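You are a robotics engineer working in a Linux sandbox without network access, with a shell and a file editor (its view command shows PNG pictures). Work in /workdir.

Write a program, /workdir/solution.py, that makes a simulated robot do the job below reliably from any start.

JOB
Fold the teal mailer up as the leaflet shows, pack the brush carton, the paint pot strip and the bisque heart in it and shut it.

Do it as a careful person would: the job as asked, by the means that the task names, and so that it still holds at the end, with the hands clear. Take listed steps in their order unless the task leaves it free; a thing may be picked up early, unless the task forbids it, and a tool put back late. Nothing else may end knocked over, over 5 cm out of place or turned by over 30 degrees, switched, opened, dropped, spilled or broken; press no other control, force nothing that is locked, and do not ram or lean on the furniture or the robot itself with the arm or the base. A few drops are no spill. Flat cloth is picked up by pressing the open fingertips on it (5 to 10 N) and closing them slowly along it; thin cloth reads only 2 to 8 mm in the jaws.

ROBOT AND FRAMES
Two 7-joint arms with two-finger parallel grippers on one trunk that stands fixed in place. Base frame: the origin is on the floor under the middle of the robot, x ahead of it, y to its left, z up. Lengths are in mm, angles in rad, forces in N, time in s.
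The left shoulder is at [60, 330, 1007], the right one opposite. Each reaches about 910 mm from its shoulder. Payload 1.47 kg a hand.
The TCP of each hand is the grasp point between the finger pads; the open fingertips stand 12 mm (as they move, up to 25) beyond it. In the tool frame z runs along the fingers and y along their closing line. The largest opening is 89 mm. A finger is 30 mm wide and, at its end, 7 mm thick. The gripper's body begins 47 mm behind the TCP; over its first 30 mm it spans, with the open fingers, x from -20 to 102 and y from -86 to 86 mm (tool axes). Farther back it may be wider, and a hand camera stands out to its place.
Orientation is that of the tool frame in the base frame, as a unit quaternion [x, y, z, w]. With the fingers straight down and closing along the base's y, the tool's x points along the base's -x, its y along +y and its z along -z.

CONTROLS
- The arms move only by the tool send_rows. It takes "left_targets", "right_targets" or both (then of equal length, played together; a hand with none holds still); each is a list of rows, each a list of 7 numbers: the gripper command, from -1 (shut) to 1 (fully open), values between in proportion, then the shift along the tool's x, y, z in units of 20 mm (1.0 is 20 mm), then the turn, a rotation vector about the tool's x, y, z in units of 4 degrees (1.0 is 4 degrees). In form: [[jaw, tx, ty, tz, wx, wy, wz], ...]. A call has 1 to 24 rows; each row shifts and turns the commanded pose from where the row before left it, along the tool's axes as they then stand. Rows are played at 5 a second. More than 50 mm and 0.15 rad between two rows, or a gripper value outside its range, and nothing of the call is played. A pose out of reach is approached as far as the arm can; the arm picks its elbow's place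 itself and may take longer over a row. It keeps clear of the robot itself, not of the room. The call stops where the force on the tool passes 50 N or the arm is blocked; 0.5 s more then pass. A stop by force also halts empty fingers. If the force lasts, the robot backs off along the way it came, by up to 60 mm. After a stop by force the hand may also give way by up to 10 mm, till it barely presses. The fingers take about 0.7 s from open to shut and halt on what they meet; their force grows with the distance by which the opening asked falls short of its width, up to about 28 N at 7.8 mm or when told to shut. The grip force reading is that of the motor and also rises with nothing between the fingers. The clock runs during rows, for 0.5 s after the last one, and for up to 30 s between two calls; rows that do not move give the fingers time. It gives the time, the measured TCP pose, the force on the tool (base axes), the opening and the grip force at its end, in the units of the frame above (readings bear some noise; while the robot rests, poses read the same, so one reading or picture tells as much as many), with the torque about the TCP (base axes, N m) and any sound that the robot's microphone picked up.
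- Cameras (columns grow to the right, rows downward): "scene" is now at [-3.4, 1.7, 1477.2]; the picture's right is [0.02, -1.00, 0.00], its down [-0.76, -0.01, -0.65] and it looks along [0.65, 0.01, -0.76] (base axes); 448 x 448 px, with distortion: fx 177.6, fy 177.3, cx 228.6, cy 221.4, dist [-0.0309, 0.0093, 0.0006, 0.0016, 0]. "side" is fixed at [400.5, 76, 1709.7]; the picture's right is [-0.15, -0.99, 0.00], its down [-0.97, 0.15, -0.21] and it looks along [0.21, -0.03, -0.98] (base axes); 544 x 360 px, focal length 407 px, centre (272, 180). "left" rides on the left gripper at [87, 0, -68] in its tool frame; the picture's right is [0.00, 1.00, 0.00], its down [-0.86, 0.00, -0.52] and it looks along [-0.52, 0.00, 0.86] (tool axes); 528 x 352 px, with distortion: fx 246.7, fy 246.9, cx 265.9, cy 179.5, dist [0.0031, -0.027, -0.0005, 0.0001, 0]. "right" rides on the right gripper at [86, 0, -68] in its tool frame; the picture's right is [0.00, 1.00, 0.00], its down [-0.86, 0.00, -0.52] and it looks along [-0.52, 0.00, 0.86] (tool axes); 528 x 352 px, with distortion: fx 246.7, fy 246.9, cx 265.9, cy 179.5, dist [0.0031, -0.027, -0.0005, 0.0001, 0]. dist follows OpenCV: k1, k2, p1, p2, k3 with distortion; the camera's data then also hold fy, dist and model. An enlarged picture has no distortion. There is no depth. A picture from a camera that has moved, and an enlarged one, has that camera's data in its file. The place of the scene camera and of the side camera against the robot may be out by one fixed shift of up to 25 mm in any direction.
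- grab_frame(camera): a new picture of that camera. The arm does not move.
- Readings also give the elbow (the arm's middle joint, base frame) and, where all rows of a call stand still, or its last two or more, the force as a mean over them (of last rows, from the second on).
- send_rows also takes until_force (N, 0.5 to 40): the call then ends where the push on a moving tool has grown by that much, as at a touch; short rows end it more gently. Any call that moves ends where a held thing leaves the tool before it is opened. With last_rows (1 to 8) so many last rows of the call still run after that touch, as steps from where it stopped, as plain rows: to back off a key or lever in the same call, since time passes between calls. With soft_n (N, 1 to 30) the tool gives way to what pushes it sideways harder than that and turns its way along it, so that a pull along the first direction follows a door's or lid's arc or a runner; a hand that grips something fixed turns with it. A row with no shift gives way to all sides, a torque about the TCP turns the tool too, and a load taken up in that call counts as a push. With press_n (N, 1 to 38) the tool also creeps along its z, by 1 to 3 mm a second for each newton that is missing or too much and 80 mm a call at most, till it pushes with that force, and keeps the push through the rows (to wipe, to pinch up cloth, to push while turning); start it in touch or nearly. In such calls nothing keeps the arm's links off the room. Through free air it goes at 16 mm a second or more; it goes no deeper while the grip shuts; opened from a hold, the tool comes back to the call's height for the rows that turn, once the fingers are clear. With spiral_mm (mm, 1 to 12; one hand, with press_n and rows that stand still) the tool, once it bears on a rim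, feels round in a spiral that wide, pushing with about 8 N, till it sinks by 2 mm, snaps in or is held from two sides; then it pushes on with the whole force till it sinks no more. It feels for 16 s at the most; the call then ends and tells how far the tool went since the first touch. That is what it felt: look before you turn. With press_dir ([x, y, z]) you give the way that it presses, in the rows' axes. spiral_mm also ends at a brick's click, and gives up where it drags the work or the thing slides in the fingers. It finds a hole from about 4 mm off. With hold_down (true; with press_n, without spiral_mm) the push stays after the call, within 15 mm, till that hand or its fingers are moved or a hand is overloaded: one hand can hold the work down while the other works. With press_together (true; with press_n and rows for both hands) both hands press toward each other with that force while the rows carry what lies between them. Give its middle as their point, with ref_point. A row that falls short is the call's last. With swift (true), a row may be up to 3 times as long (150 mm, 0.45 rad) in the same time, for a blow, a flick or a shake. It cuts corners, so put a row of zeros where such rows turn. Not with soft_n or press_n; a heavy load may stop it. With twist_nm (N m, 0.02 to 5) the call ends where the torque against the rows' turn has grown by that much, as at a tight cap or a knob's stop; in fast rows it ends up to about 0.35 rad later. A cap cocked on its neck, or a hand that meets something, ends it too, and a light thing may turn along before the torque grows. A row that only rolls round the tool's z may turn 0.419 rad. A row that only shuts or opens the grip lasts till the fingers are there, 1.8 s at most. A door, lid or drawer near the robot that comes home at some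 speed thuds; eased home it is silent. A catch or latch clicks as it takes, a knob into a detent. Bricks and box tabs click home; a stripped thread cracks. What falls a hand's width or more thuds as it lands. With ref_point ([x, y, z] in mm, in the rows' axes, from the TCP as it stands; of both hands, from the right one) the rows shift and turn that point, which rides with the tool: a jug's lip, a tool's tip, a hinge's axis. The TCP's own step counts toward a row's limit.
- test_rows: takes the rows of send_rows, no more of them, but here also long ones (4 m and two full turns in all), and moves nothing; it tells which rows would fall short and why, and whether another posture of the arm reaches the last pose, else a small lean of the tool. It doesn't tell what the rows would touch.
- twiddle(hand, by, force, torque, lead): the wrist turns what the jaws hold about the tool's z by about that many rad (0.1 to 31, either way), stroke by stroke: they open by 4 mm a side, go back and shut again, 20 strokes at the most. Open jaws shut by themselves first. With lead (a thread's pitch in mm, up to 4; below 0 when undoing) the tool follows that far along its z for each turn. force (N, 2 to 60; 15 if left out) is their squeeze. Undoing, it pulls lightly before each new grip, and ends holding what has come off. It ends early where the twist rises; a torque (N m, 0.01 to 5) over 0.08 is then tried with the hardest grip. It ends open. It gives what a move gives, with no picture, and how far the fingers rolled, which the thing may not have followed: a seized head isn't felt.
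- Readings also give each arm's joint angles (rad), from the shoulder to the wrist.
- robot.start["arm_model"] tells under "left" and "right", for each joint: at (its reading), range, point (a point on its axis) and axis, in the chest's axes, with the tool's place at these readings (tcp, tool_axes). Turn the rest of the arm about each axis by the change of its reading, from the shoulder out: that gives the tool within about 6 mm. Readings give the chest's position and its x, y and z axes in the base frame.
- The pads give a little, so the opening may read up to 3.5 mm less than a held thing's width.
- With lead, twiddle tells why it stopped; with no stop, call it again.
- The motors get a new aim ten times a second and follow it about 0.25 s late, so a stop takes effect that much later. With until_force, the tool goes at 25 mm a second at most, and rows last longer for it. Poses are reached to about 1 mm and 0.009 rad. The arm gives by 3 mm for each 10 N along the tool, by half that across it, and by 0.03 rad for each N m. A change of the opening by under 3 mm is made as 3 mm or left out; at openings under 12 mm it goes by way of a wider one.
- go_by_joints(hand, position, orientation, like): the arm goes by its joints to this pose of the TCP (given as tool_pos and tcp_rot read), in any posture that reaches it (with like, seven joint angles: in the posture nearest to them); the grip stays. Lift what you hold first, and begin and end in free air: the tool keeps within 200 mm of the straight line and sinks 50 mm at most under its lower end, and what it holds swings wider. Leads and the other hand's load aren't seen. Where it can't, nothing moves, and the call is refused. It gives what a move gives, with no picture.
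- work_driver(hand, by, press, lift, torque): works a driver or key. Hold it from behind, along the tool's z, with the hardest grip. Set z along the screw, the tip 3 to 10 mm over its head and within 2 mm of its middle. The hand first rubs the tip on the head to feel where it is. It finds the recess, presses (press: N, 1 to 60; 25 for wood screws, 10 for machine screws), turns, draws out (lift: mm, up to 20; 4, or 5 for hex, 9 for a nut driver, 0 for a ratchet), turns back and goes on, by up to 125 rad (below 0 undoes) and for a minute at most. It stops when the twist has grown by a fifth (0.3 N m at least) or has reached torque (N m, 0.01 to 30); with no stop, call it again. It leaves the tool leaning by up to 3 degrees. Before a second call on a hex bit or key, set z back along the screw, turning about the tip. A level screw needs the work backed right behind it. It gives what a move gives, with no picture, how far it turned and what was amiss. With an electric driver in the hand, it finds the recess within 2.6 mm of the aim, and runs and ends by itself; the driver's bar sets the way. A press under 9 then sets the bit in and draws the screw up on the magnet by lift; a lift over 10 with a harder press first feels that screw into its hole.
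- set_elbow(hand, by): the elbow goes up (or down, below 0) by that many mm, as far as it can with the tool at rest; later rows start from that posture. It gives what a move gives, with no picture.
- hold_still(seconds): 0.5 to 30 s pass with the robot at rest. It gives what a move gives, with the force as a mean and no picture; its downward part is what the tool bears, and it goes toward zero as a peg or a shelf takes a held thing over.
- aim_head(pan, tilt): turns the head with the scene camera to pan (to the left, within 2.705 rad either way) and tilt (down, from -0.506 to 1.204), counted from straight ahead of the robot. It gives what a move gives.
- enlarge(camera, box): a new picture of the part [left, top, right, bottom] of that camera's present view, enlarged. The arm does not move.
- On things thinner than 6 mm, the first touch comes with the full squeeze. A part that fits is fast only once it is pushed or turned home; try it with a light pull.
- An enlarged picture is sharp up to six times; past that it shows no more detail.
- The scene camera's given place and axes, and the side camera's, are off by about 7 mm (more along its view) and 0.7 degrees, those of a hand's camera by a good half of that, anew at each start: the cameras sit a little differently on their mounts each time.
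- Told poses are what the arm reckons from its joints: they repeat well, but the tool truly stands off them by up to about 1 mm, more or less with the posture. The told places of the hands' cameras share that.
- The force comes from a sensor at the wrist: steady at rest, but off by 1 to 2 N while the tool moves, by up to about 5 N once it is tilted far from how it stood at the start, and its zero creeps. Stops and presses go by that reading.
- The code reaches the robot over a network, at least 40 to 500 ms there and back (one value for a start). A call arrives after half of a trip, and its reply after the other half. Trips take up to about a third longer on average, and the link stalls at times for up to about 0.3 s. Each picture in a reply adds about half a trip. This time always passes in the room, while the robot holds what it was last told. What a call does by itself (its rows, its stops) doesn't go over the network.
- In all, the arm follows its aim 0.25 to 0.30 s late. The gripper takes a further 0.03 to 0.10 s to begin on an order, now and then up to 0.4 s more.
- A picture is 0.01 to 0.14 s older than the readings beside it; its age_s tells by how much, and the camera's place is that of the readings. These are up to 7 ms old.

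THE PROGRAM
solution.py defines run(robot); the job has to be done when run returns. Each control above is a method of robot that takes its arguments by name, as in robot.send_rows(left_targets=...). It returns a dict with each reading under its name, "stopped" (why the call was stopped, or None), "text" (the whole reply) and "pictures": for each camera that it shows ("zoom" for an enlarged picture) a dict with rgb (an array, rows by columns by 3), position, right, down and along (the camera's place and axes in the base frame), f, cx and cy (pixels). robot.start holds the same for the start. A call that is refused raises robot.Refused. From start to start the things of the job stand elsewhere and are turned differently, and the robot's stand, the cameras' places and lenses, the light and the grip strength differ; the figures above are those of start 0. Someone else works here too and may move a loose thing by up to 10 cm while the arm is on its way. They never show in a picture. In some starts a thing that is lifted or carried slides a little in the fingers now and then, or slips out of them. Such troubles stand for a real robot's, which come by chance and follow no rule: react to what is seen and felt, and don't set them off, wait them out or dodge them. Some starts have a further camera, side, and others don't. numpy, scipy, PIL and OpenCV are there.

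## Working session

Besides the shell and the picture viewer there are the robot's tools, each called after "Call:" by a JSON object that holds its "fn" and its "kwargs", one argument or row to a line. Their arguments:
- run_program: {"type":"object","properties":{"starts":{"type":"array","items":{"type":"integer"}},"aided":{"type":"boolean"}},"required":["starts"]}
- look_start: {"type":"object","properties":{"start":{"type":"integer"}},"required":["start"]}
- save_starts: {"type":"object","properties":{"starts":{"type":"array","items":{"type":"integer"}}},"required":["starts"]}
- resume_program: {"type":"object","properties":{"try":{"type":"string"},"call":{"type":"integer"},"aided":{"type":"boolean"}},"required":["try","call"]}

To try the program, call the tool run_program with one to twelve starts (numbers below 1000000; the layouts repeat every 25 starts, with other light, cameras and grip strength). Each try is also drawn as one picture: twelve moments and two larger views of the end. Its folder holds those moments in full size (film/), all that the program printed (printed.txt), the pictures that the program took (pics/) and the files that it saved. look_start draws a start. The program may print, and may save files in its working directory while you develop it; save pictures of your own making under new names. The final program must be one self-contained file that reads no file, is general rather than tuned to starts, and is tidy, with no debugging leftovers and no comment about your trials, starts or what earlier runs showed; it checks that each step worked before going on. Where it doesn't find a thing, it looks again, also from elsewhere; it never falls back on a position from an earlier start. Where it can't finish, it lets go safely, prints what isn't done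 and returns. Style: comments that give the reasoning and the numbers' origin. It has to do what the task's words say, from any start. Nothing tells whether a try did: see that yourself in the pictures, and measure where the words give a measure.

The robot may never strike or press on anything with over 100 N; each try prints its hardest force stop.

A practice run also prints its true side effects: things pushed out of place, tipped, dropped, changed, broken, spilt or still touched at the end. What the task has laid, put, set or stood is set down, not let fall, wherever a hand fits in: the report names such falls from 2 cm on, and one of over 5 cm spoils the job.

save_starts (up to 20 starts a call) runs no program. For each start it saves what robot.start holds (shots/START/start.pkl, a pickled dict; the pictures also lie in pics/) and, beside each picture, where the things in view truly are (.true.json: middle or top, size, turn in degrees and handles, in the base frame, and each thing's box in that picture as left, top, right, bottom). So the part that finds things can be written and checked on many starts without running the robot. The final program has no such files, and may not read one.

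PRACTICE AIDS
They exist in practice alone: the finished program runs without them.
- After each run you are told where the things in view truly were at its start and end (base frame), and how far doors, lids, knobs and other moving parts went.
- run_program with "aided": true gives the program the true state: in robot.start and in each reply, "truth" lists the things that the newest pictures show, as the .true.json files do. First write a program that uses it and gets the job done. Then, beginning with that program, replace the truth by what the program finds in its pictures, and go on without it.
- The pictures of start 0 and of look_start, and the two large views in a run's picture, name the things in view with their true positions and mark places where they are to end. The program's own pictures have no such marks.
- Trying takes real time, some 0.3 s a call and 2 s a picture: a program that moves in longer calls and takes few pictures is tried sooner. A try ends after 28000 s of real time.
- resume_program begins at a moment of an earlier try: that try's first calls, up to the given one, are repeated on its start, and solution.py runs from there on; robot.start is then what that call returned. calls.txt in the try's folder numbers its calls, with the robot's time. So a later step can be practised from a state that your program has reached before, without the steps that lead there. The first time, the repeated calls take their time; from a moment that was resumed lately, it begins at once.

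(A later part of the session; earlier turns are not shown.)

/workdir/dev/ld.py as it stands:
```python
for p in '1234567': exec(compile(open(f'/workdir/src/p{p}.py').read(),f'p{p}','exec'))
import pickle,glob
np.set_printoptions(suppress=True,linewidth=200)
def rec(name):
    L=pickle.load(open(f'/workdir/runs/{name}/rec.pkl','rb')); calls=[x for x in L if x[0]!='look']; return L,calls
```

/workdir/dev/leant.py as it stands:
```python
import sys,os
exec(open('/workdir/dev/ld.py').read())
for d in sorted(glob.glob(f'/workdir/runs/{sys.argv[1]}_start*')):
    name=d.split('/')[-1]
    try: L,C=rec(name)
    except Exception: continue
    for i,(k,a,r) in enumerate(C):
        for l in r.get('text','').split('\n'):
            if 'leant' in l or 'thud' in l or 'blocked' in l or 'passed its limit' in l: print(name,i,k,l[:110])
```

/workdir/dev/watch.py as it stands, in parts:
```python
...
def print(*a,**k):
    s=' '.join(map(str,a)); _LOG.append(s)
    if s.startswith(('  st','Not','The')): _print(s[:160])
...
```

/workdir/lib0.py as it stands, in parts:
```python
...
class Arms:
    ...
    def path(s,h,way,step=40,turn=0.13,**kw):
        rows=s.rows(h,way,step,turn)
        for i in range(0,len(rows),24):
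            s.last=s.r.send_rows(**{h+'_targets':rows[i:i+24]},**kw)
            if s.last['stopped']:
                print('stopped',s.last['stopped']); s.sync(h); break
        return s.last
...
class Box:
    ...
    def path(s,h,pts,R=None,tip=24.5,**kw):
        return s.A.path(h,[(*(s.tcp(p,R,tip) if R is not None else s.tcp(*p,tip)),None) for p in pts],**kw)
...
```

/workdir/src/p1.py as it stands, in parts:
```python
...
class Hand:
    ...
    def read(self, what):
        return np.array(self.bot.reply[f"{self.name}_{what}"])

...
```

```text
truly, parts that move: teal mailer left front ear turns from 90 (shut) to 0 (open) degrees: -0 at the start, -5.5 to 167 on the way, 89.4 at the end; teal mailer left outer wall turns from 90 (shut) to 0 (open) degrees: -0 at the start, -1.6 to 90.6 on the way, 89.5 at the end; teal mailer left wall top turns from 90 (shut) to 0 (open) degrees: -0 at the start, -0 to 99.2 on the way, 89.7 at the end; teal mailer left inner wall turns from 90 (shut) to 0 (open) degrees: -0 at the start, -0 to 109.2 on the way, 89.6 at the end; teal mailer right inner wall turns from 90 (shut) to 0 (open) degrees: -0 at the start, -0 to 109 on the way, 85.2 at the end; teal mailer front wall turns from 90 (shut) to 0 (open) degrees: -0 at the start, -1.7 to 137.4 on the way, 89.2 at the end; teal mailer right wall top turns from 90 (shut) to 0 (open) degrees: -0 at the start, -0 to 94.2 on the way, 94.1 at the end; teal mailer right front ear turns from 90 (shut) to 0 (open) degrees: -0 at the start, -5.5 to 170.5 on the way, 89.4 at the end
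The mailer is folded, packed and shut.

start 306: the program ran to its end; ended at 1033 s after 588 calls; force stops 0; side effects: none; picture: runs/070_start306/film.png
truly, at the start (base frame, mm): teal mailer middle [576.0, 113.0, 751.0], turned -125.0 degrees; brush carton middle [756.0, -226.0, 758.0], turned 111.0 degrees; teal mailer inside top [579.0, 111.0, 753.0], turned -125.0 degrees; paint pot strip middle [533.0, 317.0, 758.0], turned 97.0 degrees; bisque heart middle [651.0, -131.0, 758.0], turned -107.0 degrees; teal mailer right inner wall middle [475.0, -29.0, 751.0], turned to -0.0 degrees (shut 90.0, open 0.0); teal mailer right wall top middle [493.0, -4.0, 751.0], turned to -0.0 degrees (shut 90.0, open 0.0); teal mailer right outer wall middle [511.0, 22.0, 751.0], turned to -0.0 degrees (shut 90.0, open 0.0); drying fan plug middle [515.0, -372.0, 865.0], turned 0.0 degrees; teal mailer right back ear middle [577.0, -10.0, 751.0], turned to 0.0 degrees (shut 90.0, open 0.0); teal mailer front wall middle [516.0, 156.0, 751.0], turned to 0.0 degrees (shut 90.0, open 0.0); teal mailer left front ear middle [574.0, 236.0, 751.0], turned to -0.0 degrees (shut 90.0, open 0.0); teal mailer right front ear middle [459.0, 74.0, 751.0], turned to -0.0 degrees (shut 90.0, open 0.0); teal mailer right lid wing middle [642.0, -47.0, 751.0], turned to 0.0 degrees (shut 90.0, open 0.0); teal mailer left outer wall middle [641.0, 204.0, 751.0], turned to -0.0 degrees (shut 90.0, open 0.0); teal mailer left wall top middle [659.0, 230.0, 751.0], turned to -0.0 degrees (shut 90.0, open 0.0)
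truly, at the end (base frame, mm): teal mailer middle [573.0, 178.0, 751.0], turned -90.0 degrees; brush carton middle [560.0, 179.0, 761.0], turned 90.0 degrees; teal mailer inside top [577.0, 178.0, 753.0], turned -90.0 degrees; paint pot strip middle [595.0, 178.0, 761.0], turned -90.0 degrees; bisque heart middle [580.0, 178.0, 777.0], turned 0.0 degrees; teal mailer right wall top middle [572.0, 97.0, 809.0], turned to 87.2 degrees (shut 90.0, open 0.0); teal mailer left wall top middle [573.0, 258.0, 808.0], turned to 93.8 degrees (shut 90.0, open 0.0); teal mailer right outer wall middle [572.0, 94.0, 780.0], turned to 89.5 degrees (shut 90.0, open 0.0); teal mailer left outer wall middle [573.0, 261.0, 780.0], turned to 89.5 degrees (shut 90.0, open 0.0); teal mailer right front ear middle [546.0, 97.0, 779.0], turned to 89.3 degrees (shut 90.0, open 0.0); teal mailer left front ear middle [546.0, 258.0, 779.0], turned to 89.4 degrees (shut 90.0, open 0.0); teal mailer right inner wall middle [572.0, 101.0, 781.0], turned to 92.1 degrees (shut 90.0, open 0.0); teal mailer right lid wing middle [574.0, 105.0, 786.0], turned to 89.2 degrees (shut 90.0, open 0.0); teal mailer left inner wall middle [573.0, 254.0, 780.0], turned to 85.4 degrees (shut 90.0, open 0.0); teal mailer left lid wing middle [574.0, 248.0, 786.0], turned to 94.8 degrees (shut 90.0, open 0.0); teal mailer right back ear middle [598.0, 97.0, 778.0], turned to 89.4 degrees (shut 90.0, open 0.0)
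truly, parts that move: teal mailer right inner wall turns from 90 (shut) to 0 (open) degrees: -0 at the start, -0 to 109.4 on the way, 92.1 at the end; teal mailer right wall top turns from 90 (shut) to 0 (open) degrees: -0 at the start, -0 to 87.2 on the way, 87.2 at the end; teal mailer right outer wall turns from 90 (shut) to 0 (open) degrees: -0 at the start, -0 to 90.7 on the way, 89.5 at the end; teal mailer right back ear turns from 90 (shut) to 0 (open) degrees: 0 at the start, -27.9 to 172 on the way, 89.4 at the end; teal mailer front wall turns from 90 (shut) to 0 (open) degrees: 0 at the start, -2.2 to 137.8 on the way, 89.3 at the end; teal mailer left front ear turns from 90 (shut) to 0 (open) degrees: -0 at the start, -6.4 to 166.5 on the way, 89.4 at the end; teal mailer right front ear turns from 90 (shut) to 0 (open) degrees: -0 at the start, -6.4 to 169.3 on the way, 89.3 at the end; teal mailer right lid wing turns from 90 (shut) to 0 (open) degrees: 0 at the start, 0 to 172 on the way, 89.2 at the end
  starting over, as the right hand fell 53 mm short
The mailer is folded, packed and shut.

start 307: the program ran to its end; ended at 1025 s after 654 calls; force stops 0; side effects: none; picture: runs/070_start307/film.png
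truly, at the start (base frame, mm): teal mailer middle [601.0, 23.0, 751.0], turned -60.0 degrees; brush carton middle [742.0, -223.0, 758.0], turned 166.0 degrees; teal mailer inside top [604.0, 25.0, 753.0], turned -60.0 degrees; paint pot strip middle [712.0, 310.0, 758.0], turned 18.0 degrees; bisque heart middle [789.0, -59.0, 758.0], turned 121.0 degrees; drying fan plug middle [565.0, -372.0, 865.0], turned 0.0 degrees; teal mailer right front ear middle [588.0, -99.0, 751.0], turned to -0.0 degrees (shut 90.0, open 0.0); teal mailer left inner wall middle [513.0, 174.0, 751.0], turned to -0.0 degrees (shut 90.0, open 0.0); teal mailer front wall middle [537.0, -14.0, 751.0], turned to 0.0 degrees (shut 90.0, open 0.0); teal mailer left wall top middle [529.0, 147.0, 751.0], turned to -0.0 degrees (shut 90.0, open 0.0); teal mailer left front ear middle [488.0, 73.0, 751.0], turned to -0.0 degrees (shut 90.0, open 0.0); teal mailer left outer wall middle [545.0, 120.0, 751.0], turned to -0.0 degrees (shut 90.0, open 0.0); teal mailer right outer wall middle [657.0, -74.0, 751.0], turned to -0.0 degrees (shut 90.0, open 0.0); teal mailer left back ear middle [614.0, 145.0, 751.0], turned to 0.0 degrees (shut 90.0, open 0.0); teal mailer right wall top middle [673.0, -102.0, 751.0], turned to -0.0 degrees (shut 90.0, open 0.0); teal mailer right inner wall middle [688.0, -128.0, 751.0], turned to -0.0 degrees (shut 90.0, open 0.0)
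truly, at the end (base frame, mm): teal mailer middle [604.0, 176.0, 751.0], turned -90.0 degrees; brush carton middle [588.0, 175.0, 761.0], turned 89.0 degrees; teal mailer inside top [608.0, 176.0, 753.0], turned -90.0 degrees; paint pot strip middle [622.0, 176.0, 761.0], turned 89.0 degrees; bisque heart middle [611.0, 174.0, 777.0], turned 90.0 degrees; teal mailer left wall top middle [604.0, 256.0, 809.0], turned to 90.1 degrees (shut 90.0, open 0.0); teal mailer right wall top middle [603.0, 96.0, 808.0], turned to 91.9 degrees (shut 90.0, open 0.0); teal mailer left outer wall middle [604.0, 260.0, 780.0], turned to 89.5 degrees (shut 90.0, open 0.0); teal mailer right outer wall middle [603.0, 93.0, 780.0], turned to 89.5 degrees (shut 90.0, open 0.0); teal mailer left front ear middle [578.0, 257.0, 779.0], turned to 89.4 degrees (shut 90.0, open 0.0); teal mailer right front ear middle [577.0, 96.0, 779.0], turned to 89.3 degrees (shut 90.0, open 0.0); teal mailer left inner wall middle [604.0, 253.0, 781.0], turned to 89.2 degrees (shut 90.0, open 0.0); teal mailer right inner wall middle [603.0, 100.0, 781.0], turned to 87.4 degrees (shut 90.0, open 0.0); teal mailer right lid wing middle [605.0, 104.0, 786.0], turned to 89.0 degrees (shut 90.0, open 0.0); teal mailer left lid wing middle [606.0, 247.0, 786.0], turned to 93.2 degrees (shut 90.0, open 0.0); teal mailer left back ear middle [630.0, 256.0, 778.0], turned to 89.4 degrees (shut 90.0, open 0.0)
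truly, parts that move: teal mailer right front ear turns from 90 (shut) to 0 (open) degrees: -0 at the start, -4.2 to 164.6 on the way, 89.3 at the end; teal mailer left inner wall turns from 90 (shut) to 0 (open) degrees: -0 at the start, -0 to 108.7 on the way, 89.2 at the end; teal mailer front wall turns from 90 (shut) to 0 (open) degrees: 0 at the start, -1.9 to 136.8 on the way, 89.3 at the end; teal mailer left wall top turns from 90 (shut) to 0 (open) degrees: -0 at the start, -0 to 99.1 on the way, 90.1 at the end; teal mailer left front ear turns from 90 (shut) to 0 (open) degrees: -0 at the start, -4.2 to 168.1 on the way, 89.4 at the end; teal mailer left outer wall turns from 90 (shut) to 0 (open) degrees: -0 at the start, -0 to 90.6 on the way, 89.5 at the end; teal mailer right outer wall turns from 90 (shut) to 0 (open) degrees: -0 at the start, -1.4 to 90.5 on the way, 89.5 at the end; teal mailer left back ear turns from 90 (shut) to 0 (open) degrees: 0 at the start, -28.5 to 172 on the way, 89.4 at the end
The mailer is folded, packed and shut.

start 308: the program ran to its end; ended at 1101 s after 647 calls; force stops 0; side effects: none; picture: runs/070_start308/film.png
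truly, at the start (base frame, mm): teal mailer middle [538.0, -20.0, 751.0], turned -105.0 degrees; brush carton middle [749.0, -222.0, 758.0], turned 16.0 degrees; teal mailer inside top [542.0, -21.0, 753.0], turned -105.0 degrees; paint pot strip middle [508.0, 271.0, 758.0], turned -48.0 degrees; bisque heart middle [582.0, -317.0, 758.0], turned 61.0 degrees; teal mailer right inner wall middle [494.0, -189.0, 751.0], turned to -0.0 degrees (shut 90.0, open 0.0); teal mailer left front ear middle [493.0, 95.0, 751.0], turned to -0.0 degrees (shut 90.0, open 0.0); teal mailer right wall top middle [502.0, -159.0, 751.0], turned to -0.0 degrees (shut 90.0, open 0.0); teal mailer right front ear middle [443.0, -98.0, 751.0], turned to -0.0 degrees (shut 90.0, open 0.0); teal mailer front wall middle [467.0, -1.0, 751.0], turned to 0.0 degrees (shut 90.0, open 0.0); teal mailer right outer wall middle [510.0, -128.0, 751.0], turned to -0.0 degrees (shut 90.0, open 0.0); drying fan plug middle [515.0, -472.0, 865.0], turned 0.0 degrees; teal mailer left outer wall middle [566.0, 89.0, 751.0], turned to -0.0 degrees (shut 90.0, open 0.0); teal mailer right back ear middle [583.0, -134.0, 751.0], turned to 0.0 degrees (shut 90.0, open 0.0); teal mailer left wall top middle [574.0, 119.0, 751.0], turned to -0.0 degrees (shut 90.0, open 0.0); teal mailer left inner wall middle [582.0, 149.0, 751.0], turned to -0.0 degrees (shut 90.0, open 0.0)
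truly, at the end (base frame, mm): teal mailer middle [575.0, 93.0, 751.0], turned -91.0 degrees; brush carton middle [563.0, 91.0, 761.0], turned -92.0 degrees; teal mailer inside top [579.0, 92.0, 753.0], turned -91.0 degrees; paint pot strip middle [598.0, 91.0, 761.0], turned 89.0 degrees; bisque heart middle [583.0, 92.0, 777.0], turned 179.0 degrees; teal mailer left wall top middle [576.0, 173.0, 808.0], turned to 92.7 degrees (shut 90.0, open 0.0); teal mailer right wall top middle [574.0, 12.0, 808.0], turned to 91.8 degrees (shut 90.0, open 0.0); teal mailer left outer wall middle [576.0, 176.0, 780.0], turned to 89.5 degrees (shut 90.0, open 0.0); teal mailer left front ear middle [550.0, 173.0, 779.0], turned to 89.4 degrees (shut 90.0, open 0.0); teal mailer right outer wall middle [574.0, 9.0, 780.0], turned to 89.5 degrees (shut 90.0, open 0.0); teal mailer left inner wall middle [576.0, 169.0, 781.0], turned to 86.6 degrees (shut 90.0, open 0.0); teal mailer right front ear middle [548.0, 13.0, 779.0], turned to 89.4 degrees (shut 90.0, open 0.0); teal mailer left lid wing middle [578.0, 163.0, 786.0], turned to 95.6 degrees (shut 90.0, open 0.0); teal mailer left back ear middle [601.0, 172.0, 778.0], turned to 89.4 degrees (shut 90.0, open 0.0); teal mailer right inner wall middle [574.0, 16.0, 781.0], turned to 87.5 degrees (shut 90.0, open 0.0); teal mailer right lid wing middle [576.0, 20.0, 786.0], turned to 89.0 degrees (shut 90.0, open 0.0)
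truly, parts that move: teal mailer right inner wall turns from 90 (shut) to 0 (open) degrees: -0 at the start, -0 to 109.4 on the way, 87.5 at the end; teal mailer left front ear turns from 90 (shut) to 0 (open) degrees: -0 at the start, -6.4 to 167.1 on the way, 89.4 at the end; teal mailer right wall top turns from 90 (shut) to 0 (open) degrees: -0 at the start, -0 to 91.8 on the way, 91.8 at the end; teal mailer right front ear turns from 90 (shut) to 0 (open) degrees: -0 at the start, -6.4 to 166.1 on the way, 89.4 at the end; teal mailer front wall turns from 90 (shut) to 0 (open) degrees: 0 at the start, -2.2 to 137.8 on the way, 89.2 at the end; teal mailer right outer wall turns from 90 (shut) to 0 (open) degrees: -0 at the start, -0 to 90.6 on the way, 89.5 at the end; teal mailer left outer wall turns from 90 (shut) to 0 (open) degrees: -0 at the start, -0.8 to 90.6 on the way, 89.5 at the end; teal mailer right back ear turns from 90 (shut) to 0 (open) degrees: 0 at the start, -27.9 to 172 on the way, 89.4 at the end
The mailer is folded, packed and shut.

start 313: the program ran to its end; ended at 908 s after 569 calls; force stops 0; side effects: none; picture: runs/070_start313/film.png
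truly, at the start (base frame, mm): teal mailer middle [564.0, -7.0, 751.0], turned -112.0 degrees; brush carton middle [695.0, -283.0, 758.0], turned 51.0 degrees; teal mailer inside top [568.0, -8.0, 753.0], turned -112.0 degrees; paint pot strip middle [549.0, 260.0, 758.0], turned 172.0 degrees; bisque heart middle [579.0, -236.0, 758.0], turned -124.0 degrees; teal mailer left front ear middle [535.0, 113.0, 751.0], turned to -0.0 degrees (shut 90.0, open 0.0); teal mailer front wall middle [496.0, 21.0, 751.0], turned to 0.0 degrees (shut 90.0, open 0.0); teal mailer left outer wall middle [606.0, 97.0, 751.0], turned to -0.0 degrees (shut 90.0, open 0.0); teal mailer left wall top middle [618.0, 127.0, 751.0], turned to -0.0 degrees (shut 90.0, open 0.0); drying fan plug middle [515.0, -422.0, 865.0], turned 0.0 degrees; teal mailer right front ear middle [460.0, -72.0, 751.0], turned to -0.0 degrees (shut 90.0, open 0.0); teal mailer left inner wall middle [630.0, 155.0, 751.0], turned to -0.0 degrees (shut 90.0, open 0.0); teal mailer left back ear middle [669.0, 58.0, 751.0], turned to 0.0 degrees (shut 90.0, open 0.0); teal mailer right outer wall middle [522.0, -111.0, 751.0], turned to -0.0 degrees (shut 90.0, open 0.0); teal mailer back wall middle [633.0, -35.0, 751.0], turned to -0.0 degrees (shut 90.0, open 0.0); teal mailer right inner wall middle [499.0, -169.0, 751.0], turned to -0.0 degrees (shut 90.0, open 0.0)
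truly, at the end (base frame, mm): teal mailer middle [575.0, 127.0, 751.0], turned -90.0 degrees; brush carton middle [560.0, 126.0, 761.0], turned -91.0 degrees; teal mailer inside top [579.0, 127.0, 753.0], turned -90.0 degrees; paint pot strip middle [599.0, 126.0, 761.0], turned -90.0 degrees; bisque heart middle [577.0, 124.0, 777.0], turned 1.0 degrees; teal mailer left wall top middle [575.0, 207.0, 808.0], turned to 92.1 degrees (shut 90.0, open 0.0); teal mailer right wall top middle [576.0, 47.0, 808.0], turned to 92.6 degrees (shut 90.0, open 0.0); teal mailer left outer wall middle [575.0, 211.0, 780.0], turned to 89.5 degrees (shut 90.0, open 0.0); teal mailer right outer wall middle [576.0, 43.0, 780.0], turned to 89.5 degrees (shut 90.0, open 0.0); teal mailer left front ear middle [549.0, 207.0, 779.0], turned to 89.4 degrees (shut 90.0, open 0.0); teal mailer right front ear middle [550.0, 47.0, 779.0], turned to 89.3 degrees (shut 90.0, open 0.0); teal mailer left inner wall middle [575.0, 203.0, 781.0], turned to 87.2 degrees (shut 90.0, open 0.0); teal mailer left lid wing middle [577.0, 198.0, 786.0], turned to 94.2 degrees (shut 90.0, open 0.0); teal mailer right inner wall middle [576.0, 51.0, 781.0], turned to 86.7 degrees (shut 90.0, open 0.0); teal mailer left back ear middle [600.0, 207.0, 778.0], turned to 89.4 degrees (shut 90.0, open 0.0); teal mailer right lid wing middle [578.0, 55.0, 786.0], turned to 89.1 degrees (shut 90.0, open 0.0)
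truly, parts that move: teal mailer left front ear turns from 90 (shut) to 0 (open) degrees: -0 at the start, -7.2 to 169.1 on the way, 89.4 at the end; teal mailer front wall turns from 90 (shut) to 0 (open) degrees: 0 at the start, -2.3 to 138.2 on the way, 89.2 at the end; teal mailer left outer wall turns from 90 (shut) to 0 (open) degrees: -0 at the start, -2.2 to 90.6 on the way, 89.5 at the end; teal mailer left wall top turns from 90 (shut) to 0 (open) degrees: -0 at the start, -0 to 98.8 on the way, 92.1 at the end; teal mailer right front ear turns from 90 (shut) to 0 (open) degrees: -0 at the start, -7.2 to 165.2 on the way, 89.3 at the end; teal mailer left inner wall turns from 90 (shut) to 0 (open) degrees: -0 at the start, -0 to 109.1 on the way, 87.2 at the end; teal mailer left back ear turns from 90 (shut) to 0 (open) degrees: 0 at the start, -29.5 to 172 on the way, 89.4 at the end; teal mailer right outer wall turns from 90 (shut) to 0 (open) degrees: -0 at the start, -0 to 90.6 on the way, 89.5 at the end
The mailer is folded, packed and shut.

start 316: the program ran to its end; ended at 1278 s after 688 calls; force stops 0; side effects: none; picture: runs/070_start316/film.png
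truly, at the start (base frame, mm): teal mailer middle [559.0, 62.0, 751.0], turned -66.0 degrees; brush carton middle [769.0, -75.0, 758.0], turned -33.0 degrees; teal mailer inside top [562.0, 64.0, 753.0], turned -66.0 degrees; paint pot strip middle [772.0, 377.0, 758.0], turned -123.0 degrees; bisque heart middle [511.0, -119.0, 758.0], turned 33.0 degrees; teal mailer right front ear middle [533.0, -58.0, 751.0], turned to -0.0 degrees (shut 90.0, open 0.0); drying fan plug middle [515.0, -322.0, 865.0], turned 0.0 degrees; teal mailer front wall middle [491.0, 32.0, 751.0], turned to 0.0 degrees (shut 90.0, open 0.0); teal mailer right outer wall middle [604.0, -40.0, 751.0], turned to -0.0 degrees (shut 90.0, open 0.0); teal mailer right wall top middle [617.0, -69.0, 751.0], turned to -0.0 degrees (shut 90.0, open 0.0); teal mailer right inner wall middle [630.0, -98.0, 751.0], turned to -0.0 degrees (shut 90.0, open 0.0); teal mailer left inner wall middle [487.0, 222.0, 751.0], turned to -0.0 degrees (shut 90.0, open 0.0); teal mailer left wall top middle [500.0, 194.0, 751.0], turned to -0.0 degrees (shut 90.0, open 0.0); teal mailer left front ear middle [452.0, 124.0, 751.0], turned to -0.0 degrees (shut 90.0, open 0.0); teal mailer left outer wall middle [513.0, 164.0, 751.0], turned to -0.0 degrees (shut 90.0, open 0.0); teal mailer right back ear middle [665.0, 1.0, 751.0], turned to 0.0 degrees (shut 90.0, open 0.0)
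truly, at the end (base frame, mm): teal mailer middle [570.0, 224.0, 751.0], turned -89.0 degrees; brush carton middle [558.0, 223.0, 761.0], turned -89.0 degrees; teal mailer inside top [574.0, 224.0, 753.0], turned -89.0 degrees; paint pot strip middle [592.0, 223.0, 761.0], turned -89.0 degrees; bisque heart middle [576.0, 225.0, 777.0], turned -178.0 degrees; teal mailer left wall top middle [568.0, 304.0, 808.0], turned to 90.5 degrees (shut 90.0, open 0.0); teal mailer right wall top middle [571.0, 144.0, 808.0], turned to 92.3 degrees (shut 90.0, open 0.0); teal mailer left outer wall middle [568.0, 308.0, 780.0], turned to 89.5 degrees (shut 90.0, open 0.0); teal mailer left front ear middle [542.0, 304.0, 779.0], turned to 89.4 degrees (shut 90.0, open 0.0); teal mailer left inner wall middle [568.0, 301.0, 781.0], turned to 88.8 degrees (shut 90.0, open 0.0); teal mailer right outer wall middle [571.0, 141.0, 780.0], turned to 89.5 degrees (shut 90.0, open 0.0); teal mailer left lid wing middle [570.0, 294.0, 786.0], turned to 95.5 degrees (shut 90.0, open 0.0); teal mailer right front ear middle [545.0, 144.0, 779.0], turned to 89.3 degrees (shut 90.0, open 0.0); teal mailer left back ear middle [593.0, 305.0, 778.0], turned to 89.4 degrees (shut 90.0, open 0.0); teal mailer right inner wall middle [571.0, 148.0, 781.0], turned to 86.9 degrees (shut 90.0, open 0.0); teal mailer right lid wing middle [573.0, 152.0, 786.0], turned to 89.1 degrees (shut 90.0, open 0.0)
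truly, parts that move: teal mailer right front ear turns from 90 (shut) to 0 (open) degrees: -0 at the start, -4.7 to 167.4 on the way, 89.3 at the end; teal mailer front wall turns from 90 (shut) to 0 (open) degrees: 0 at the start, -2.2 to 137 on the way, 89.2 at the end; teal mailer right outer wall turns from 90 (shut) to 0 (open) degrees: -0 at the start, -0 to 90.6 on the way, 89.5 at the end; teal mailer right wall top turns from 90 (shut) to 0 (open) degrees: -0 at the start, -0 to 92.3 on the way, 92.3 at the end; teal mailer right inner wall turns from 90 (shut) to 0 (open) degrees: -0 at the start, -0 to 109.5 on the way, 86.9 at the end; teal mailer left inner wall turns from 90 (shut) to 0 (open) degrees: -0 at the start, -0 to 108.2 on the way, 88.8 at the end; teal mailer left wall top turns from 90 (shut) to 0 (open) degrees: -0 at the start, -0 to 99.3 on the way, 90.5 at the end; teal mailer left front ear turns from 90 (shut) to 0 (open) degrees: -0 at the start, -4.7 to 167.9 on the way, 89.4 at the end
  starting over, as the side wall is not in the jaws; they read 3.2 mm
The mailer is folded, packed and shut.

start 317: the program ran to its end; ended at 1040 s after 600 calls; force stops 0; side effects: none; picture: runs/070_start317/film.png
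truly, at the start (base frame, mm): teal mailer middle [537.0, 80.0, 751.0], turned -122.0 degrees; brush carton middle [701.0, -199.0, 758.0], turned 163.0 degrees; teal mailer inside top [541.0, 78.0, 753.0], turned -122.0 degrees; paint pot strip middle [534.0, 282.0, 758.0], turned 57.0 degrees; bisque heart middle [501.0, -205.0, 758.0], turned -78.0 degrees; teal mailer right inner wall middle [444.0, -68.0, 751.0], turned to -0.0 degrees (shut 90.0, open 0.0); teal mailer right wall top middle [460.0, -41.0, 751.0], turned to -0.0 degrees (shut 90.0, open 0.0); teal mailer right outer wall middle [477.0, -14.0, 751.0], turned to -0.0 degrees (shut 90.0, open 0.0); teal mailer right back ear middle [545.0, -43.0, 751.0], turned to 0.0 degrees (shut 90.0, open 0.0); drying fan plug middle [515.0, -372.0, 865.0], turned 0.0 degrees; teal mailer right front ear middle [423.0, 35.0, 751.0], turned to -0.0 degrees (shut 90.0, open 0.0); teal mailer right lid wing middle [611.0, -76.0, 751.0], turned to 0.0 degrees (shut 90.0, open 0.0); teal mailer back wall middle [600.0, 40.0, 751.0], turned to -0.0 degrees (shut 90.0, open 0.0); teal mailer lid middle [661.0, 2.0, 751.0], turned to -0.0 degrees (shut 90.0, open 0.0); teal mailer front wall middle [475.0, 120.0, 751.0], turned to 0.0 degrees (shut 90.0, open 0.0); teal mailer left front ear middle [530.0, 203.0, 751.0], turned to -0.0 degrees (shut 90.0, open 0.0)
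truly, at the end (base frame, mm): teal mailer middle [579.0, 181.0, 751.0], turned -88.0 degrees; brush carton middle [566.0, 182.0, 761.0], turned -88.0 degrees; teal mailer inside top [583.0, 181.0, 753.0], turned -88.0 degrees; paint pot strip middle [601.0, 182.0, 761.0], turned -89.0 degrees; bisque heart middle [585.0, 182.0, 777.0], turned 2.0 degrees; teal mailer left wall top middle [577.0, 261.0, 809.0], turned to 89.7 degrees (shut 90.0, open 0.0); teal mailer right wall top middle [581.0, 101.0, 808.0], turned to 92.4 degrees (shut 90.0, open 0.0); teal mailer left outer wall middle [577.0, 265.0, 780.0], turned to 89.5 degrees (shut 90.0, open 0.0); teal mailer left front ear middle [551.0, 261.0, 779.0], turned to 89.4 degrees (shut 90.0, open 0.0); teal mailer right outer wall middle [582.0, 98.0, 780.0], turned to 89.5 degrees (shut 90.0, open 0.0); teal mailer left inner wall middle [577.0, 258.0, 781.0], turned to 89.6 degrees (shut 90.0, open 0.0); teal mailer right front ear middle [555.0, 100.0, 779.0], turned to 89.4 degrees (shut 90.0, open 0.0); teal mailer left lid wing middle [579.0, 251.0, 786.0], turned to 94.8 degrees (shut 90.0, open 0.0); teal mailer left back ear middle [603.0, 262.0, 778.0], turned to 89.4 degrees (shut 90.0, open 0.0); teal mailer right inner wall middle [581.0, 105.0, 781.0], turned to 86.9 degrees (shut 90.0, open 0.0); teal mailer right lid wing middle [583.0, 109.0, 786.0], turned to 89.1 degrees (shut 90.0, open 0.0)
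truly, parts that move: teal mailer right inner wall turns from 90 (shut) to 0 (open) degrees: -0 at the start, -0 to 109.9 on the way, 86.9 at the end; teal mailer right wall top turns from 90 (shut) to 0 (open) degrees: -0 at the start, -0.1 to 92.4 on the way, 92.4 at the end; teal mailer right outer wall turns from 90 (shut) to 0 (open) degrees: -0 at the start, -0 to 90.6 on the way, 89.5 at the end; teal mailer right back ear turns from 90 (shut) to 0 (open) degrees: 0 at the start, -30.4 to 172 on the way, 89.4 at the end; teal mailer right front ear turns from 90 (shut) to 0 (open) degrees: -0 at the start, -5.5 to 166.1 on the way, 89.4 at the end; teal mailer right lid wing turns from 90 (shut) to 0 (open) degrees: 0 at the start, -0.1 to 172 on the way, 89.1 at the end; teal mailer back wall turns from 90 (shut) to 0 (open) degrees: -0 at the start, -0.1 to 147.6 on the way, 91.1 at the end; teal mailer lid turns from 90 (shut) to 0 (open) degrees: -0 at the start, -16 to 91.5 on the way, 91.5 at the end
  starting over, as stopped in row 12 (left hand): the held thing left the tool; the commanded pose is now the measured one
The mailer is folded, packed and shut.

start 318: the program ran to its end; ended at 1162 s after 645 calls; force stops 0; side effects: none; picture: runs/070_start318/film.png
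truly, at the start (base frame, mm): teal mailer middle [592.0, -118.0, 751.0], turned -110.0 degrees; brush carton middle [717.0, -356.0, 758.0], turned 10.0 degrees; teal mailer inside top [595.0, -119.0, 753.0], turned -110.0 degrees; paint pot strip middle [689.0, 220.0, 758.0], turned -102.0 degrees; bisque heart middle [622.0, -328.0, 758.0], turned -72.0 degrees; teal mailer left front ear middle [558.0, 0.0, 751.0], turned to -0.0 degrees (shut 90.0, open 0.0); teal mailer left inner wall middle [651.0, 46.0, 751.0], turned to -0.0 degrees (shut 90.0, open 0.0); teal mailer left wall top middle [641.0, 17.0, 751.0], turned to -0.0 degrees (shut 90.0, open 0.0); teal mailer left outer wall middle [630.0, -13.0, 751.0], turned to -0.0 degrees (shut 90.0, open 0.0); teal mailer front wall middle [522.0, -93.0, 751.0], turned to 0.0 degrees (shut 90.0, open 0.0); teal mailer left back ear middle [694.0, -49.0, 751.0], turned to 0.0 degrees (shut 90.0, open 0.0); teal mailer right front ear middle [489.0, -187.0, 751.0], turned to -0.0 degrees (shut 90.0, open 0.0); teal mailer right inner wall middle [532.0, -282.0, 751.0], turned to -0.0 degrees (shut 90.0, open 0.0); teal mailer right wall top middle [542.0, -253.0, 751.0], turned to -0.0 degrees (shut 90.0, open 0.0); drying fan plug middle [515.0, -522.0, 865.0], turned 0.0 degrees; teal mailer right outer wall middle [553.0, -223.0, 751.0], turned to -0.0 degrees (shut 90.0, open 0.0)
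truly, at the end (base frame, mm): teal mailer middle [558.0, 93.0, 751.0], turned -101.0 degrees; brush carton middle [544.0, 95.0, 761.0], turned 78.0 degrees; teal mailer inside top [562.0, 93.0, 753.0], turned -101.0 degrees; paint pot strip middle [579.0, 87.0, 761.0], turned -101.0 degrees; bisque heart middle [562.0, 92.0, 777.0], turned 79.0 degrees; teal mailer left wall top middle [573.0, 172.0, 808.0], turned to 91.8 degrees (shut 90.0, open 0.0); teal mailer right wall top middle [542.0, 15.0, 808.0], turned to 92.8 degrees (shut 90.0, open 0.0); teal mailer left front ear middle [547.0, 177.0, 779.0], turned to 89.5 degrees (shut 90.0, open 0.0); teal mailer left outer wall middle [574.0, 175.0, 780.0], turned to 89.5 degrees (shut 90.0, open 0.0); teal mailer right outer wall middle [542.0, 11.0, 780.0], turned to 89.5 degrees (shut 90.0, open 0.0); teal mailer left inner wall middle [572.0, 168.0, 781.0], turned to 87.5 degrees (shut 90.0, open 0.0); teal mailer right back ear middle [567.0, 10.0, 778.0], turned to 89.4 degrees (shut 90.0, open 0.0); teal mailer left lid wing middle [573.0, 162.0, 786.0], turned to 93.4 degrees (shut 90.0, open 0.0); teal mailer right inner wall middle [543.0, 18.0, 780.0], turned to 86.5 degrees (shut 90.0, open 0.0); teal mailer right lid wing middle [546.0, 22.0, 786.0], turned to 89.1 degrees (shut 90.0, open 0.0); teal mailer right front ear middle [517.0, 20.0, 779.0], turned to 89.4 degrees (shut 90.0, open 0.0)
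truly, parts that move: teal mailer left front ear turns from 90 (shut) to 0 (open) degrees: -0 at the start, -4.1 to 170.2 on the way, 89.5 at the end; teal mailer left inner wall turns from 90 (shut) to 0 (open) degrees: -0 at the start, -0.1 to 108.8 on the way, 87.5 at the end; teal mailer left wall top turns from 90 (shut) to 0 (open) degrees: -0 at the start, -0 to 98.5 on the way, 91.8 at the end; teal mailer left outer wall turns from 90 (shut) to 0 (open) degrees: -0 at the start, -0.9 to 90.6 on the way, 89.5 at the end; teal mailer front wall turns from 90 (shut) to 0 (open) degrees: 0 at the start, -2 to 136.7 on the way, 89.2 at the end; teal mailer left back ear turns from 90 (shut) to 0 (open) degrees: 0 at the start, -38.2 to 172 on the way, 89.4 at the end; teal mailer right front ear turns from 90 (shut) to 0 (open) degrees: -0 at the start, -4.1 to 166.9 on the way, 89.4 at the end; teal mailer right inner wall turns from 90 (shut) to 0 (open) degrees: -0 at the start, -0 to 109.8 on the way, 86.5 at the end
  starting over, as stopped in row 13 (left hand): the held thing left the tool; the commanded pose is now the measured one
The mailer is folded, packed and shut.

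start 322: the program ran to its end; ended at 1133 s after 655 calls; force stops 0; side effects: none; picture: runs/070_start322/film.png
truly, at the start (base frame, mm): teal mailer middle [601.0, 207.0, 751.0], turned 156.0 degrees; brush carton middle [721.0, -85.0, 758.0], turned -24.0 degrees; teal mailer inside top [600.0, 203.0, 753.0], turned 156.0 degrees; paint pot strip middle [568.0, 405.0, 758.0], turned -124.0 degrees; bisque heart middle [538.0, -160.0, 758.0], turned 169.0 degrees; teal mailer right front ear middle [540.0, 313.0, 751.0], turned to -0.0 degrees (shut 90.0, open 0.0); teal mailer front wall middle [631.0, 274.0, 751.0], turned to 0.0 degrees (shut 90.0, open 0.0); teal mailer right outer wall middle [499.0, 252.0, 751.0], turned to -0.0 degrees (shut 90.0, open 0.0); teal mailer right wall top middle [470.0, 265.0, 751.0], turned to -0.0 degrees (shut 90.0, open 0.0); teal mailer right inner wall middle [441.0, 278.0, 751.0], turned to -0.0 degrees (shut 90.0, open 0.0); teal mailer right back ear middle [481.0, 181.0, 751.0], turned to 0.0 degrees (shut 90.0, open 0.0); teal mailer tuck flap middle [514.0, 10.0, 751.0], turned to -0.0 degrees (shut 90.0, open 0.0); teal mailer left front ear middle [721.0, 233.0, 751.0], turned to -0.0 degrees (shut 90.0, open 0.0); teal mailer back wall middle [571.0, 139.0, 751.0], turned to -0.0 degrees (shut 90.0, open 0.0); teal mailer right lid wing middle [458.0, 111.0, 751.0], turned to 0.0 degrees (shut 90.0, open 0.0); teal mailer left outer wall middle [704.0, 162.0, 751.0], turned to -0.0 degrees (shut 90.0, open 0.0)
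truly, at the end (base frame, mm): teal mailer middle [572.0, 223.0, 751.0], turned -88.0 degrees; brush carton middle [558.0, 223.0, 761.0], turned -87.0 degrees; teal mailer inside top [576.0, 223.0, 753.0], turned -88.0 degrees; paint pot strip middle [593.0, 225.0, 761.0], turned 92.0 degrees; bisque heart middle [576.0, 225.0, 777.0], turned -88.0 degrees; teal mailer left wall top middle [569.0, 303.0, 808.0], turned to 91.7 degrees (shut 90.0, open 0.0); teal mailer right wall top middle [574.0, 143.0, 808.0], turned to 93.7 degrees (shut 90.0, open 0.0); teal mailer left outer wall middle [569.0, 307.0, 780.0], turned to 89.5 degrees (shut 90.0, open 0.0); teal mailer right outer wall middle [574.0, 140.0, 780.0], turned to 89.5 degrees (shut 90.0, open 0.0); teal mailer right front ear middle [548.0, 142.0, 779.0], turned to 89.4 degrees (shut 90.0, open 0.0); teal mailer left front ear middle [543.0, 302.0, 779.0], turned to 89.4 degrees (shut 90.0, open 0.0); teal mailer left inner wall middle [569.0, 299.0, 781.0], turned to 87.5 degrees (shut 90.0, open 0.0); teal mailer left lid wing middle [571.0, 293.0, 786.0], turned to 94.5 degrees (shut 90.0, open 0.0); teal mailer right inner wall middle [574.0, 147.0, 780.0], turned to 85.6 degrees (shut 90.0, open 0.0); teal mailer left back ear middle [594.0, 304.0, 778.0], turned to 89.4 degrees (shut 90.0, open 0.0); teal mailer right lid wing middle [576.0, 151.0, 786.0], turned to 89.1 degrees (shut 90.0, open 0.0)
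truly, parts that move: teal mailer right front ear turns from 90 (shut) to 0 (open) degrees: -0 at the start, -5 to 168.4 on the way, 89.4 at the end; teal mailer front wall turns from 90 (shut) to 0 (open) degrees: 0 at the start, -2 to 137.2 on the way, 89.2 at the end; teal mailer right outer wall turns from 90 (shut) to 0 (open) degrees: -0 at the start, -0 to 90.6 on the way, 89.5 at the end; teal mailer right wall top turns from 90 (shut) to 0 (open) degrees: -0 at the start, -0 to 93.7 on the way, 93.7 at the end; teal mailer right inner wall turns from 90 (shut) to 0 (open) degrees: -0 at the start, -0 to 109.4 on the way, 85.6 at the end; teal mailer right back ear turns from 90 (shut) to 0 (open) degrees: 0 at the start, -32.6 to 172 on the way, 89.4 at the end; teal mailer tuck flap turns from 90 (shut) to 0 (open) degrees: -0 at the start, -3 to 120.4 on the way, 88 at the end; teal mailer left front ear turns from 90 (shut) to 0 (open) degrees: -0 at the start, -5 to 165.4 on the way, 89.4 at the end
The mailer is folded, packed and shut.

start 323: the program ran to its end; ended at 1162 s after 636 calls; force stops 0; side effects: none; picture: runs/070_start323/film.png
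truly, at the start (base frame, mm): teal mailer middle [579.0, -8.0, 751.0], turned -92.0 degrees; brush carton middle [708.0, -322.0, 758.0], turned -90.0 degrees; teal mailer inside top [583.0, -9.0, 753.0], turned -92.0 degrees; paint pot strip middle [664.0, 228.0, 758.0], turned -42.0 degrees; bisque heart middle [548.0, -324.0, 758.0], turned 37.0 degrees; teal mailer right inner wall middle [574.0, -183.0, 751.0], turned to -0.0 degrees (shut 90.0, open 0.0); teal mailer right wall top middle [575.0, -152.0, 751.0], turned to -0.0 degrees (shut 90.0, open 0.0); teal mailer right front ear middle [504.0, -106.0, 751.0], turned to -0.0 degrees (shut 90.0, open 0.0); teal mailer right outer wall middle [576.0, -120.0, 751.0], turned to -0.0 degrees (shut 90.0, open 0.0); teal mailer right back ear middle [649.0, -110.0, 751.0], turned to 0.0 degrees (shut 90.0, open 0.0); teal mailer left front ear middle [510.0, 93.0, 751.0], turned to -0.0 degrees (shut 90.0, open 0.0); drying fan cord middle [538.0, -570.0, 765.0]; teal mailer front wall middle [506.0, -6.0, 751.0], turned to 0.0 degrees (shut 90.0, open 0.0); teal mailer left outer wall middle [583.0, 104.0, 751.0], turned to -0.0 degrees (shut 90.0, open 0.0); teal mailer left wall top middle [584.0, 135.0, 751.0], turned to -0.0 degrees (shut 90.0, open 0.0); teal mailer left inner wall middle [585.0, 166.0, 751.0], turned to -0.0 degrees (shut 90.0, open 0.0)
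truly, at the end (base frame, mm): teal mailer middle [576.0, 91.0, 751.0], turned -89.0 degrees; brush carton middle [564.0, 88.0, 761.0], turned -90.0 degrees; teal mailer inside top [580.0, 91.0, 753.0], turned -89.0 degrees; paint pot strip middle [597.0, 90.0, 761.0], turned 91.0 degrees; bisque heart middle [582.0, 90.0, 777.0], turned -179.0 degrees; teal mailer left wall top middle [575.0, 171.0, 808.0], turned to 91.4 degrees (shut 90.0, open 0.0); teal mailer right wall top middle [577.0, 11.0, 808.0], turned to 92.1 degrees (shut 90.0, open 0.0); teal mailer left outer wall middle [575.0, 175.0, 780.0], turned to 89.5 degrees (shut 90.0, open 0.0); teal mailer left front ear middle [549.0, 171.0, 779.0], turned to 89.6 degrees (shut 90.0, open 0.0); teal mailer right outer wall middle [577.0, 8.0, 780.0], turned to 89.5 degrees (shut 90.0, open 0.0); teal mailer left inner wall middle [575.0, 168.0, 781.0], turned to 87.9 degrees (shut 90.0, open 0.0); teal mailer right front ear middle [551.0, 11.0, 779.0], turned to 89.3 degrees (shut 90.0, open 0.0); teal mailer left lid wing middle [577.0, 161.0, 786.0], turned to 95.5 degrees (shut 90.0, open 0.0); teal mailer left back ear middle [601.0, 171.0, 778.0], turned to 89.5 degrees (shut 90.0, open 0.0); teal mailer right inner wall middle [577.0, 15.0, 781.0], turned to 87.1 degrees (shut 90.0, open 0.0); teal mailer right lid wing middle [579.0, 19.0, 786.0], turned to 89.0 degrees (shut 90.0, open 0.0)
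truly, parts that move: teal mailer right inner wall turns from 90 (shut) to 0 (open) degrees: -0 at the start, -0 to 109.1 on the way, 87.1 at the end; teal mailer right wall top turns from 90 (shut) to 0 (open) degrees: -0 at the start, -0 to 92.1 on the way, 92.1 at the end; teal mailer right front ear turns from 90 (shut) to 0 (open) degrees: -0 at the start, -5.7 to 166.4 on the way, 89.3 at the end; teal mailer right outer wall turns from 90 (shut) to 0 (open) degrees: -0 at the start, -0 to 90.6 on the way, 89.5 at the end; teal mailer right back ear turns from 90 (shut) to 0 (open) degrees: 0 at the start, -27.9 to 172 on the way, 89.4 at the end; teal mailer left front ear turns from 90 (shut) to 0 (open) degrees: -0 at the start, -5.7 to 169.3 on the way, 89.6 at the end; teal mailer front wall turns from 90 (shut) to 0 (open) degrees: 0 at the start, -2.1 to 137.5 on the way, 89.2 at the end; teal mailer left outer wall turns from 90 (shut) to 0 (open) degrees: -0 at the start, -2.7 to 90.6 on the way, 89.5 at the end
The mailer is folded, packed and shut.
```

```bash
cd /workdir; mkdir -p keep/src_070 && cp src/p?.py keep/src_070/; for s in 302 306 316 317 318; do echo "== $s"; grep -n -B2 -A2 "starting over" runs/070_start$s/log.txt | cut -c1-150; done; echo; grep -A12 "fold the left wing" runs/070_start318/log.txt | sed 's/ lfe.*li=[0-9/]*//; s/ rfe.*ri=[0-9/]*//' | cut -c1-170; python3 dev/leant.py '070' | tail -8
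```

```text
== 302
5-    [21] fetch paint pot strip left Grip(turn=90, lean=24) move_on_table [628.0, -216.0, 750.0, 0.0] z 36
6-    [40] fetch bisque heart right Grip(turn=0, lean=12) move_on_table [700.0, -336.0, 750.0, 0.0] z 33
7:  starting over, as the right hand fell 30 mm short
8-    [63 t=130] (593,64,15.1) err(0.8,-0.1,0.1) mf ([0.29], 1.6)
9-lift the back wall
== 306
4-make room for the work
5-    [21] fetch brush carton right Grip(turn=180, lean=-24) move_on_table [628.0, -240.0, 750.0, -10.0] z 36
6:  starting over, as the right hand fell 53 mm short
7-    [46 t=92] (578,114,-35.2) err(1.5,1.7,-0.2) mf ([0.33], 3.2)
8-    [46] fetch paint pot strip left Grip(turn=0, lean=0) move_on_table [508.0, -168.0, 750.0, 90.0] z 30
== 316
34-    [315 t=601] (568,185,19.1) err(-0.6,-0.1,0.1) F=90 B=90 lfe=98/95 lbe=96/94 rfe=90/90 rbe=90 rw=93/90 rt=90/87 ri=90/92 mf ([0.38], 1.0)
35-    [329 t=621] (569,184,20.1) err(-1.1,1.0,0.1) F=90/90 B=90/89 L=-7/-4 lfe=98/95 lbe=96 rfe=90/89 rbe=90/89 rw=93/90 rt=90/87 ri=90/92 mf ([0.32]
36:  starting over, as the side wall is not in the jaws; they read 3.2 mm
37-    [361 t=683] (570,185,20.0) err(-0.6,0.4,-0.0) F=90 B=90 L=-7/-4 lfe=98 lbe=96/94 lt=57/0 li=57/0 rfe=90/89 rbe=90 rw=93/90 rt=90/87 ri=90/92 mf
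38-    [376 t=705] (568,184,20.1) err(-0.8,1.2,0.1) F=90/90 B=91/89 L=-8/-4 lfe=98/90 lbe=96 rfe=90/89 rbe=90/89 rw=93/90 rt=90/87 ri=90/92 mf ([0.45]
== 317
9-    [49] fetch paint pot strip left Grip(turn=270, lean=12) move_on_table [820.0, 336.0, 750.0, -80.0] z 33
10-    [59] STOP stopped in row 12 (left hand): the held thing left the tool; the commanded pose is now the measured one
11:  starting over, as stopped in row 12 (left hand): the held thing left the tool; the commanded pose is now the measured one
12-    [60] STOP stopped in row 1 (left hand): the held thing left the tool; the commanded pose is now the measured one
13-    [68 t=130] (537,80,-32.3) err(-0.7,-0.2,-0.3) mf ([0.25], 1.7)
== 318
44-    [401] fetch paint pot strip left Grip(turn=0, lean=-12) move_on_table [700.0, 216.0, 750.0, 0.0] z 157
45-    [409] STOP stopped in row 13 (left hand): the held thing left the tool; the commanded pose is now the measured one
46:  starting over, as stopped in row 13 (left hand): the held thing left the tool; the commanded pose is now the measured one
47-    [417 t=742] (572,84,0.4) err(1.2,-2.1,0.4) F=90 B=93 L=-10 lfe=90/90 lbe=90 lw=89/90 lt=90/92 li=90/88 rfe=90/89 rbe=90 rw=92/90 rt=90/90 ri=90
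48-    [436 t=783] (572,84,0.4) err(1.1,-2.2,0.4) F=90 B=93 L=-11 lfe=90/90 lbe=90 lw=89/90 lt=90/92 li=90/88 rfe=90/89 rbe=90 rw=92/90 rt=90/90 ri=90

fold the left wing in
    [517 t=931] (558,82,-12.6) err(2.5,-1.5,0.4) F=89 B=94 L=-13/-7 mf ([1.22], 0.7)
    [544 t=970] (554,85,-12.1) err(0.9,-1.6,-0.1) F=90 B=92 L=-10 lwg=95/94 mf ([1.15], 1.1)
fold the right wing and the tuck flap in
    [547 t=970] (553,85,-12.0) err(0.8,-1.7,0.0) F=90 B=92 L=-9 lwg=95/94 mf ([1.11], 0.6)
    [583 t=1030] (553,90,-11.2) err(1.2,-1.3,-0.2) F=90 B=91 T=55 lwg=95/94 rwg=104/104 mf ([1.23], 1.1)
shut the lid
    [606 t=1076] (555,89,-11.3) err(1.0,-1.6,0.7) F=90 B=91 T=55 lwg=95/94 rwg=87/84 mf ([1.35], 0.8)
    [645 t=1161] (559,92,-10.4) err(0.8,-1.3,0.6) F=89 B=93 L=126 T=88 lwg=95/93 rwg=87/89 mf ([0.52], 1.0)
The mailer is folded, packed and shut.
070_start318 409 send_rows heard: thud
```

```bash
cd /workdir && python3 - <<'E'
exec(open('/workdir/dev/ld.py').read())
import glob,os
for d in sorted(glob.glob('/workdir/runs/070_*')):
    n=os.path.basename(d)
    L,C=rec(n)
    for s in('left','right'):
        out=[(i,r[f'{s}_gripper_force']) for i,(k,a,r) in enumerate(C) if f'{s}_grip_width' in r and 2<r[f'{s}_grip_width']<4.5 and r[f'{s}_gripper_force']<15]
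        if out: print(n,s,len(out),out[0],out[-1],min(o[1] for o in out), max(r.get(f'{s}_gripper_force',0) for k,a,r in C))
E
```

```text
070_start307 left 36 (215, 2.1) (261, 2.7) 1.6 28.4
070_start316 left 71 (222, 8.4) (307, 8.8) 7.8 20.5
```

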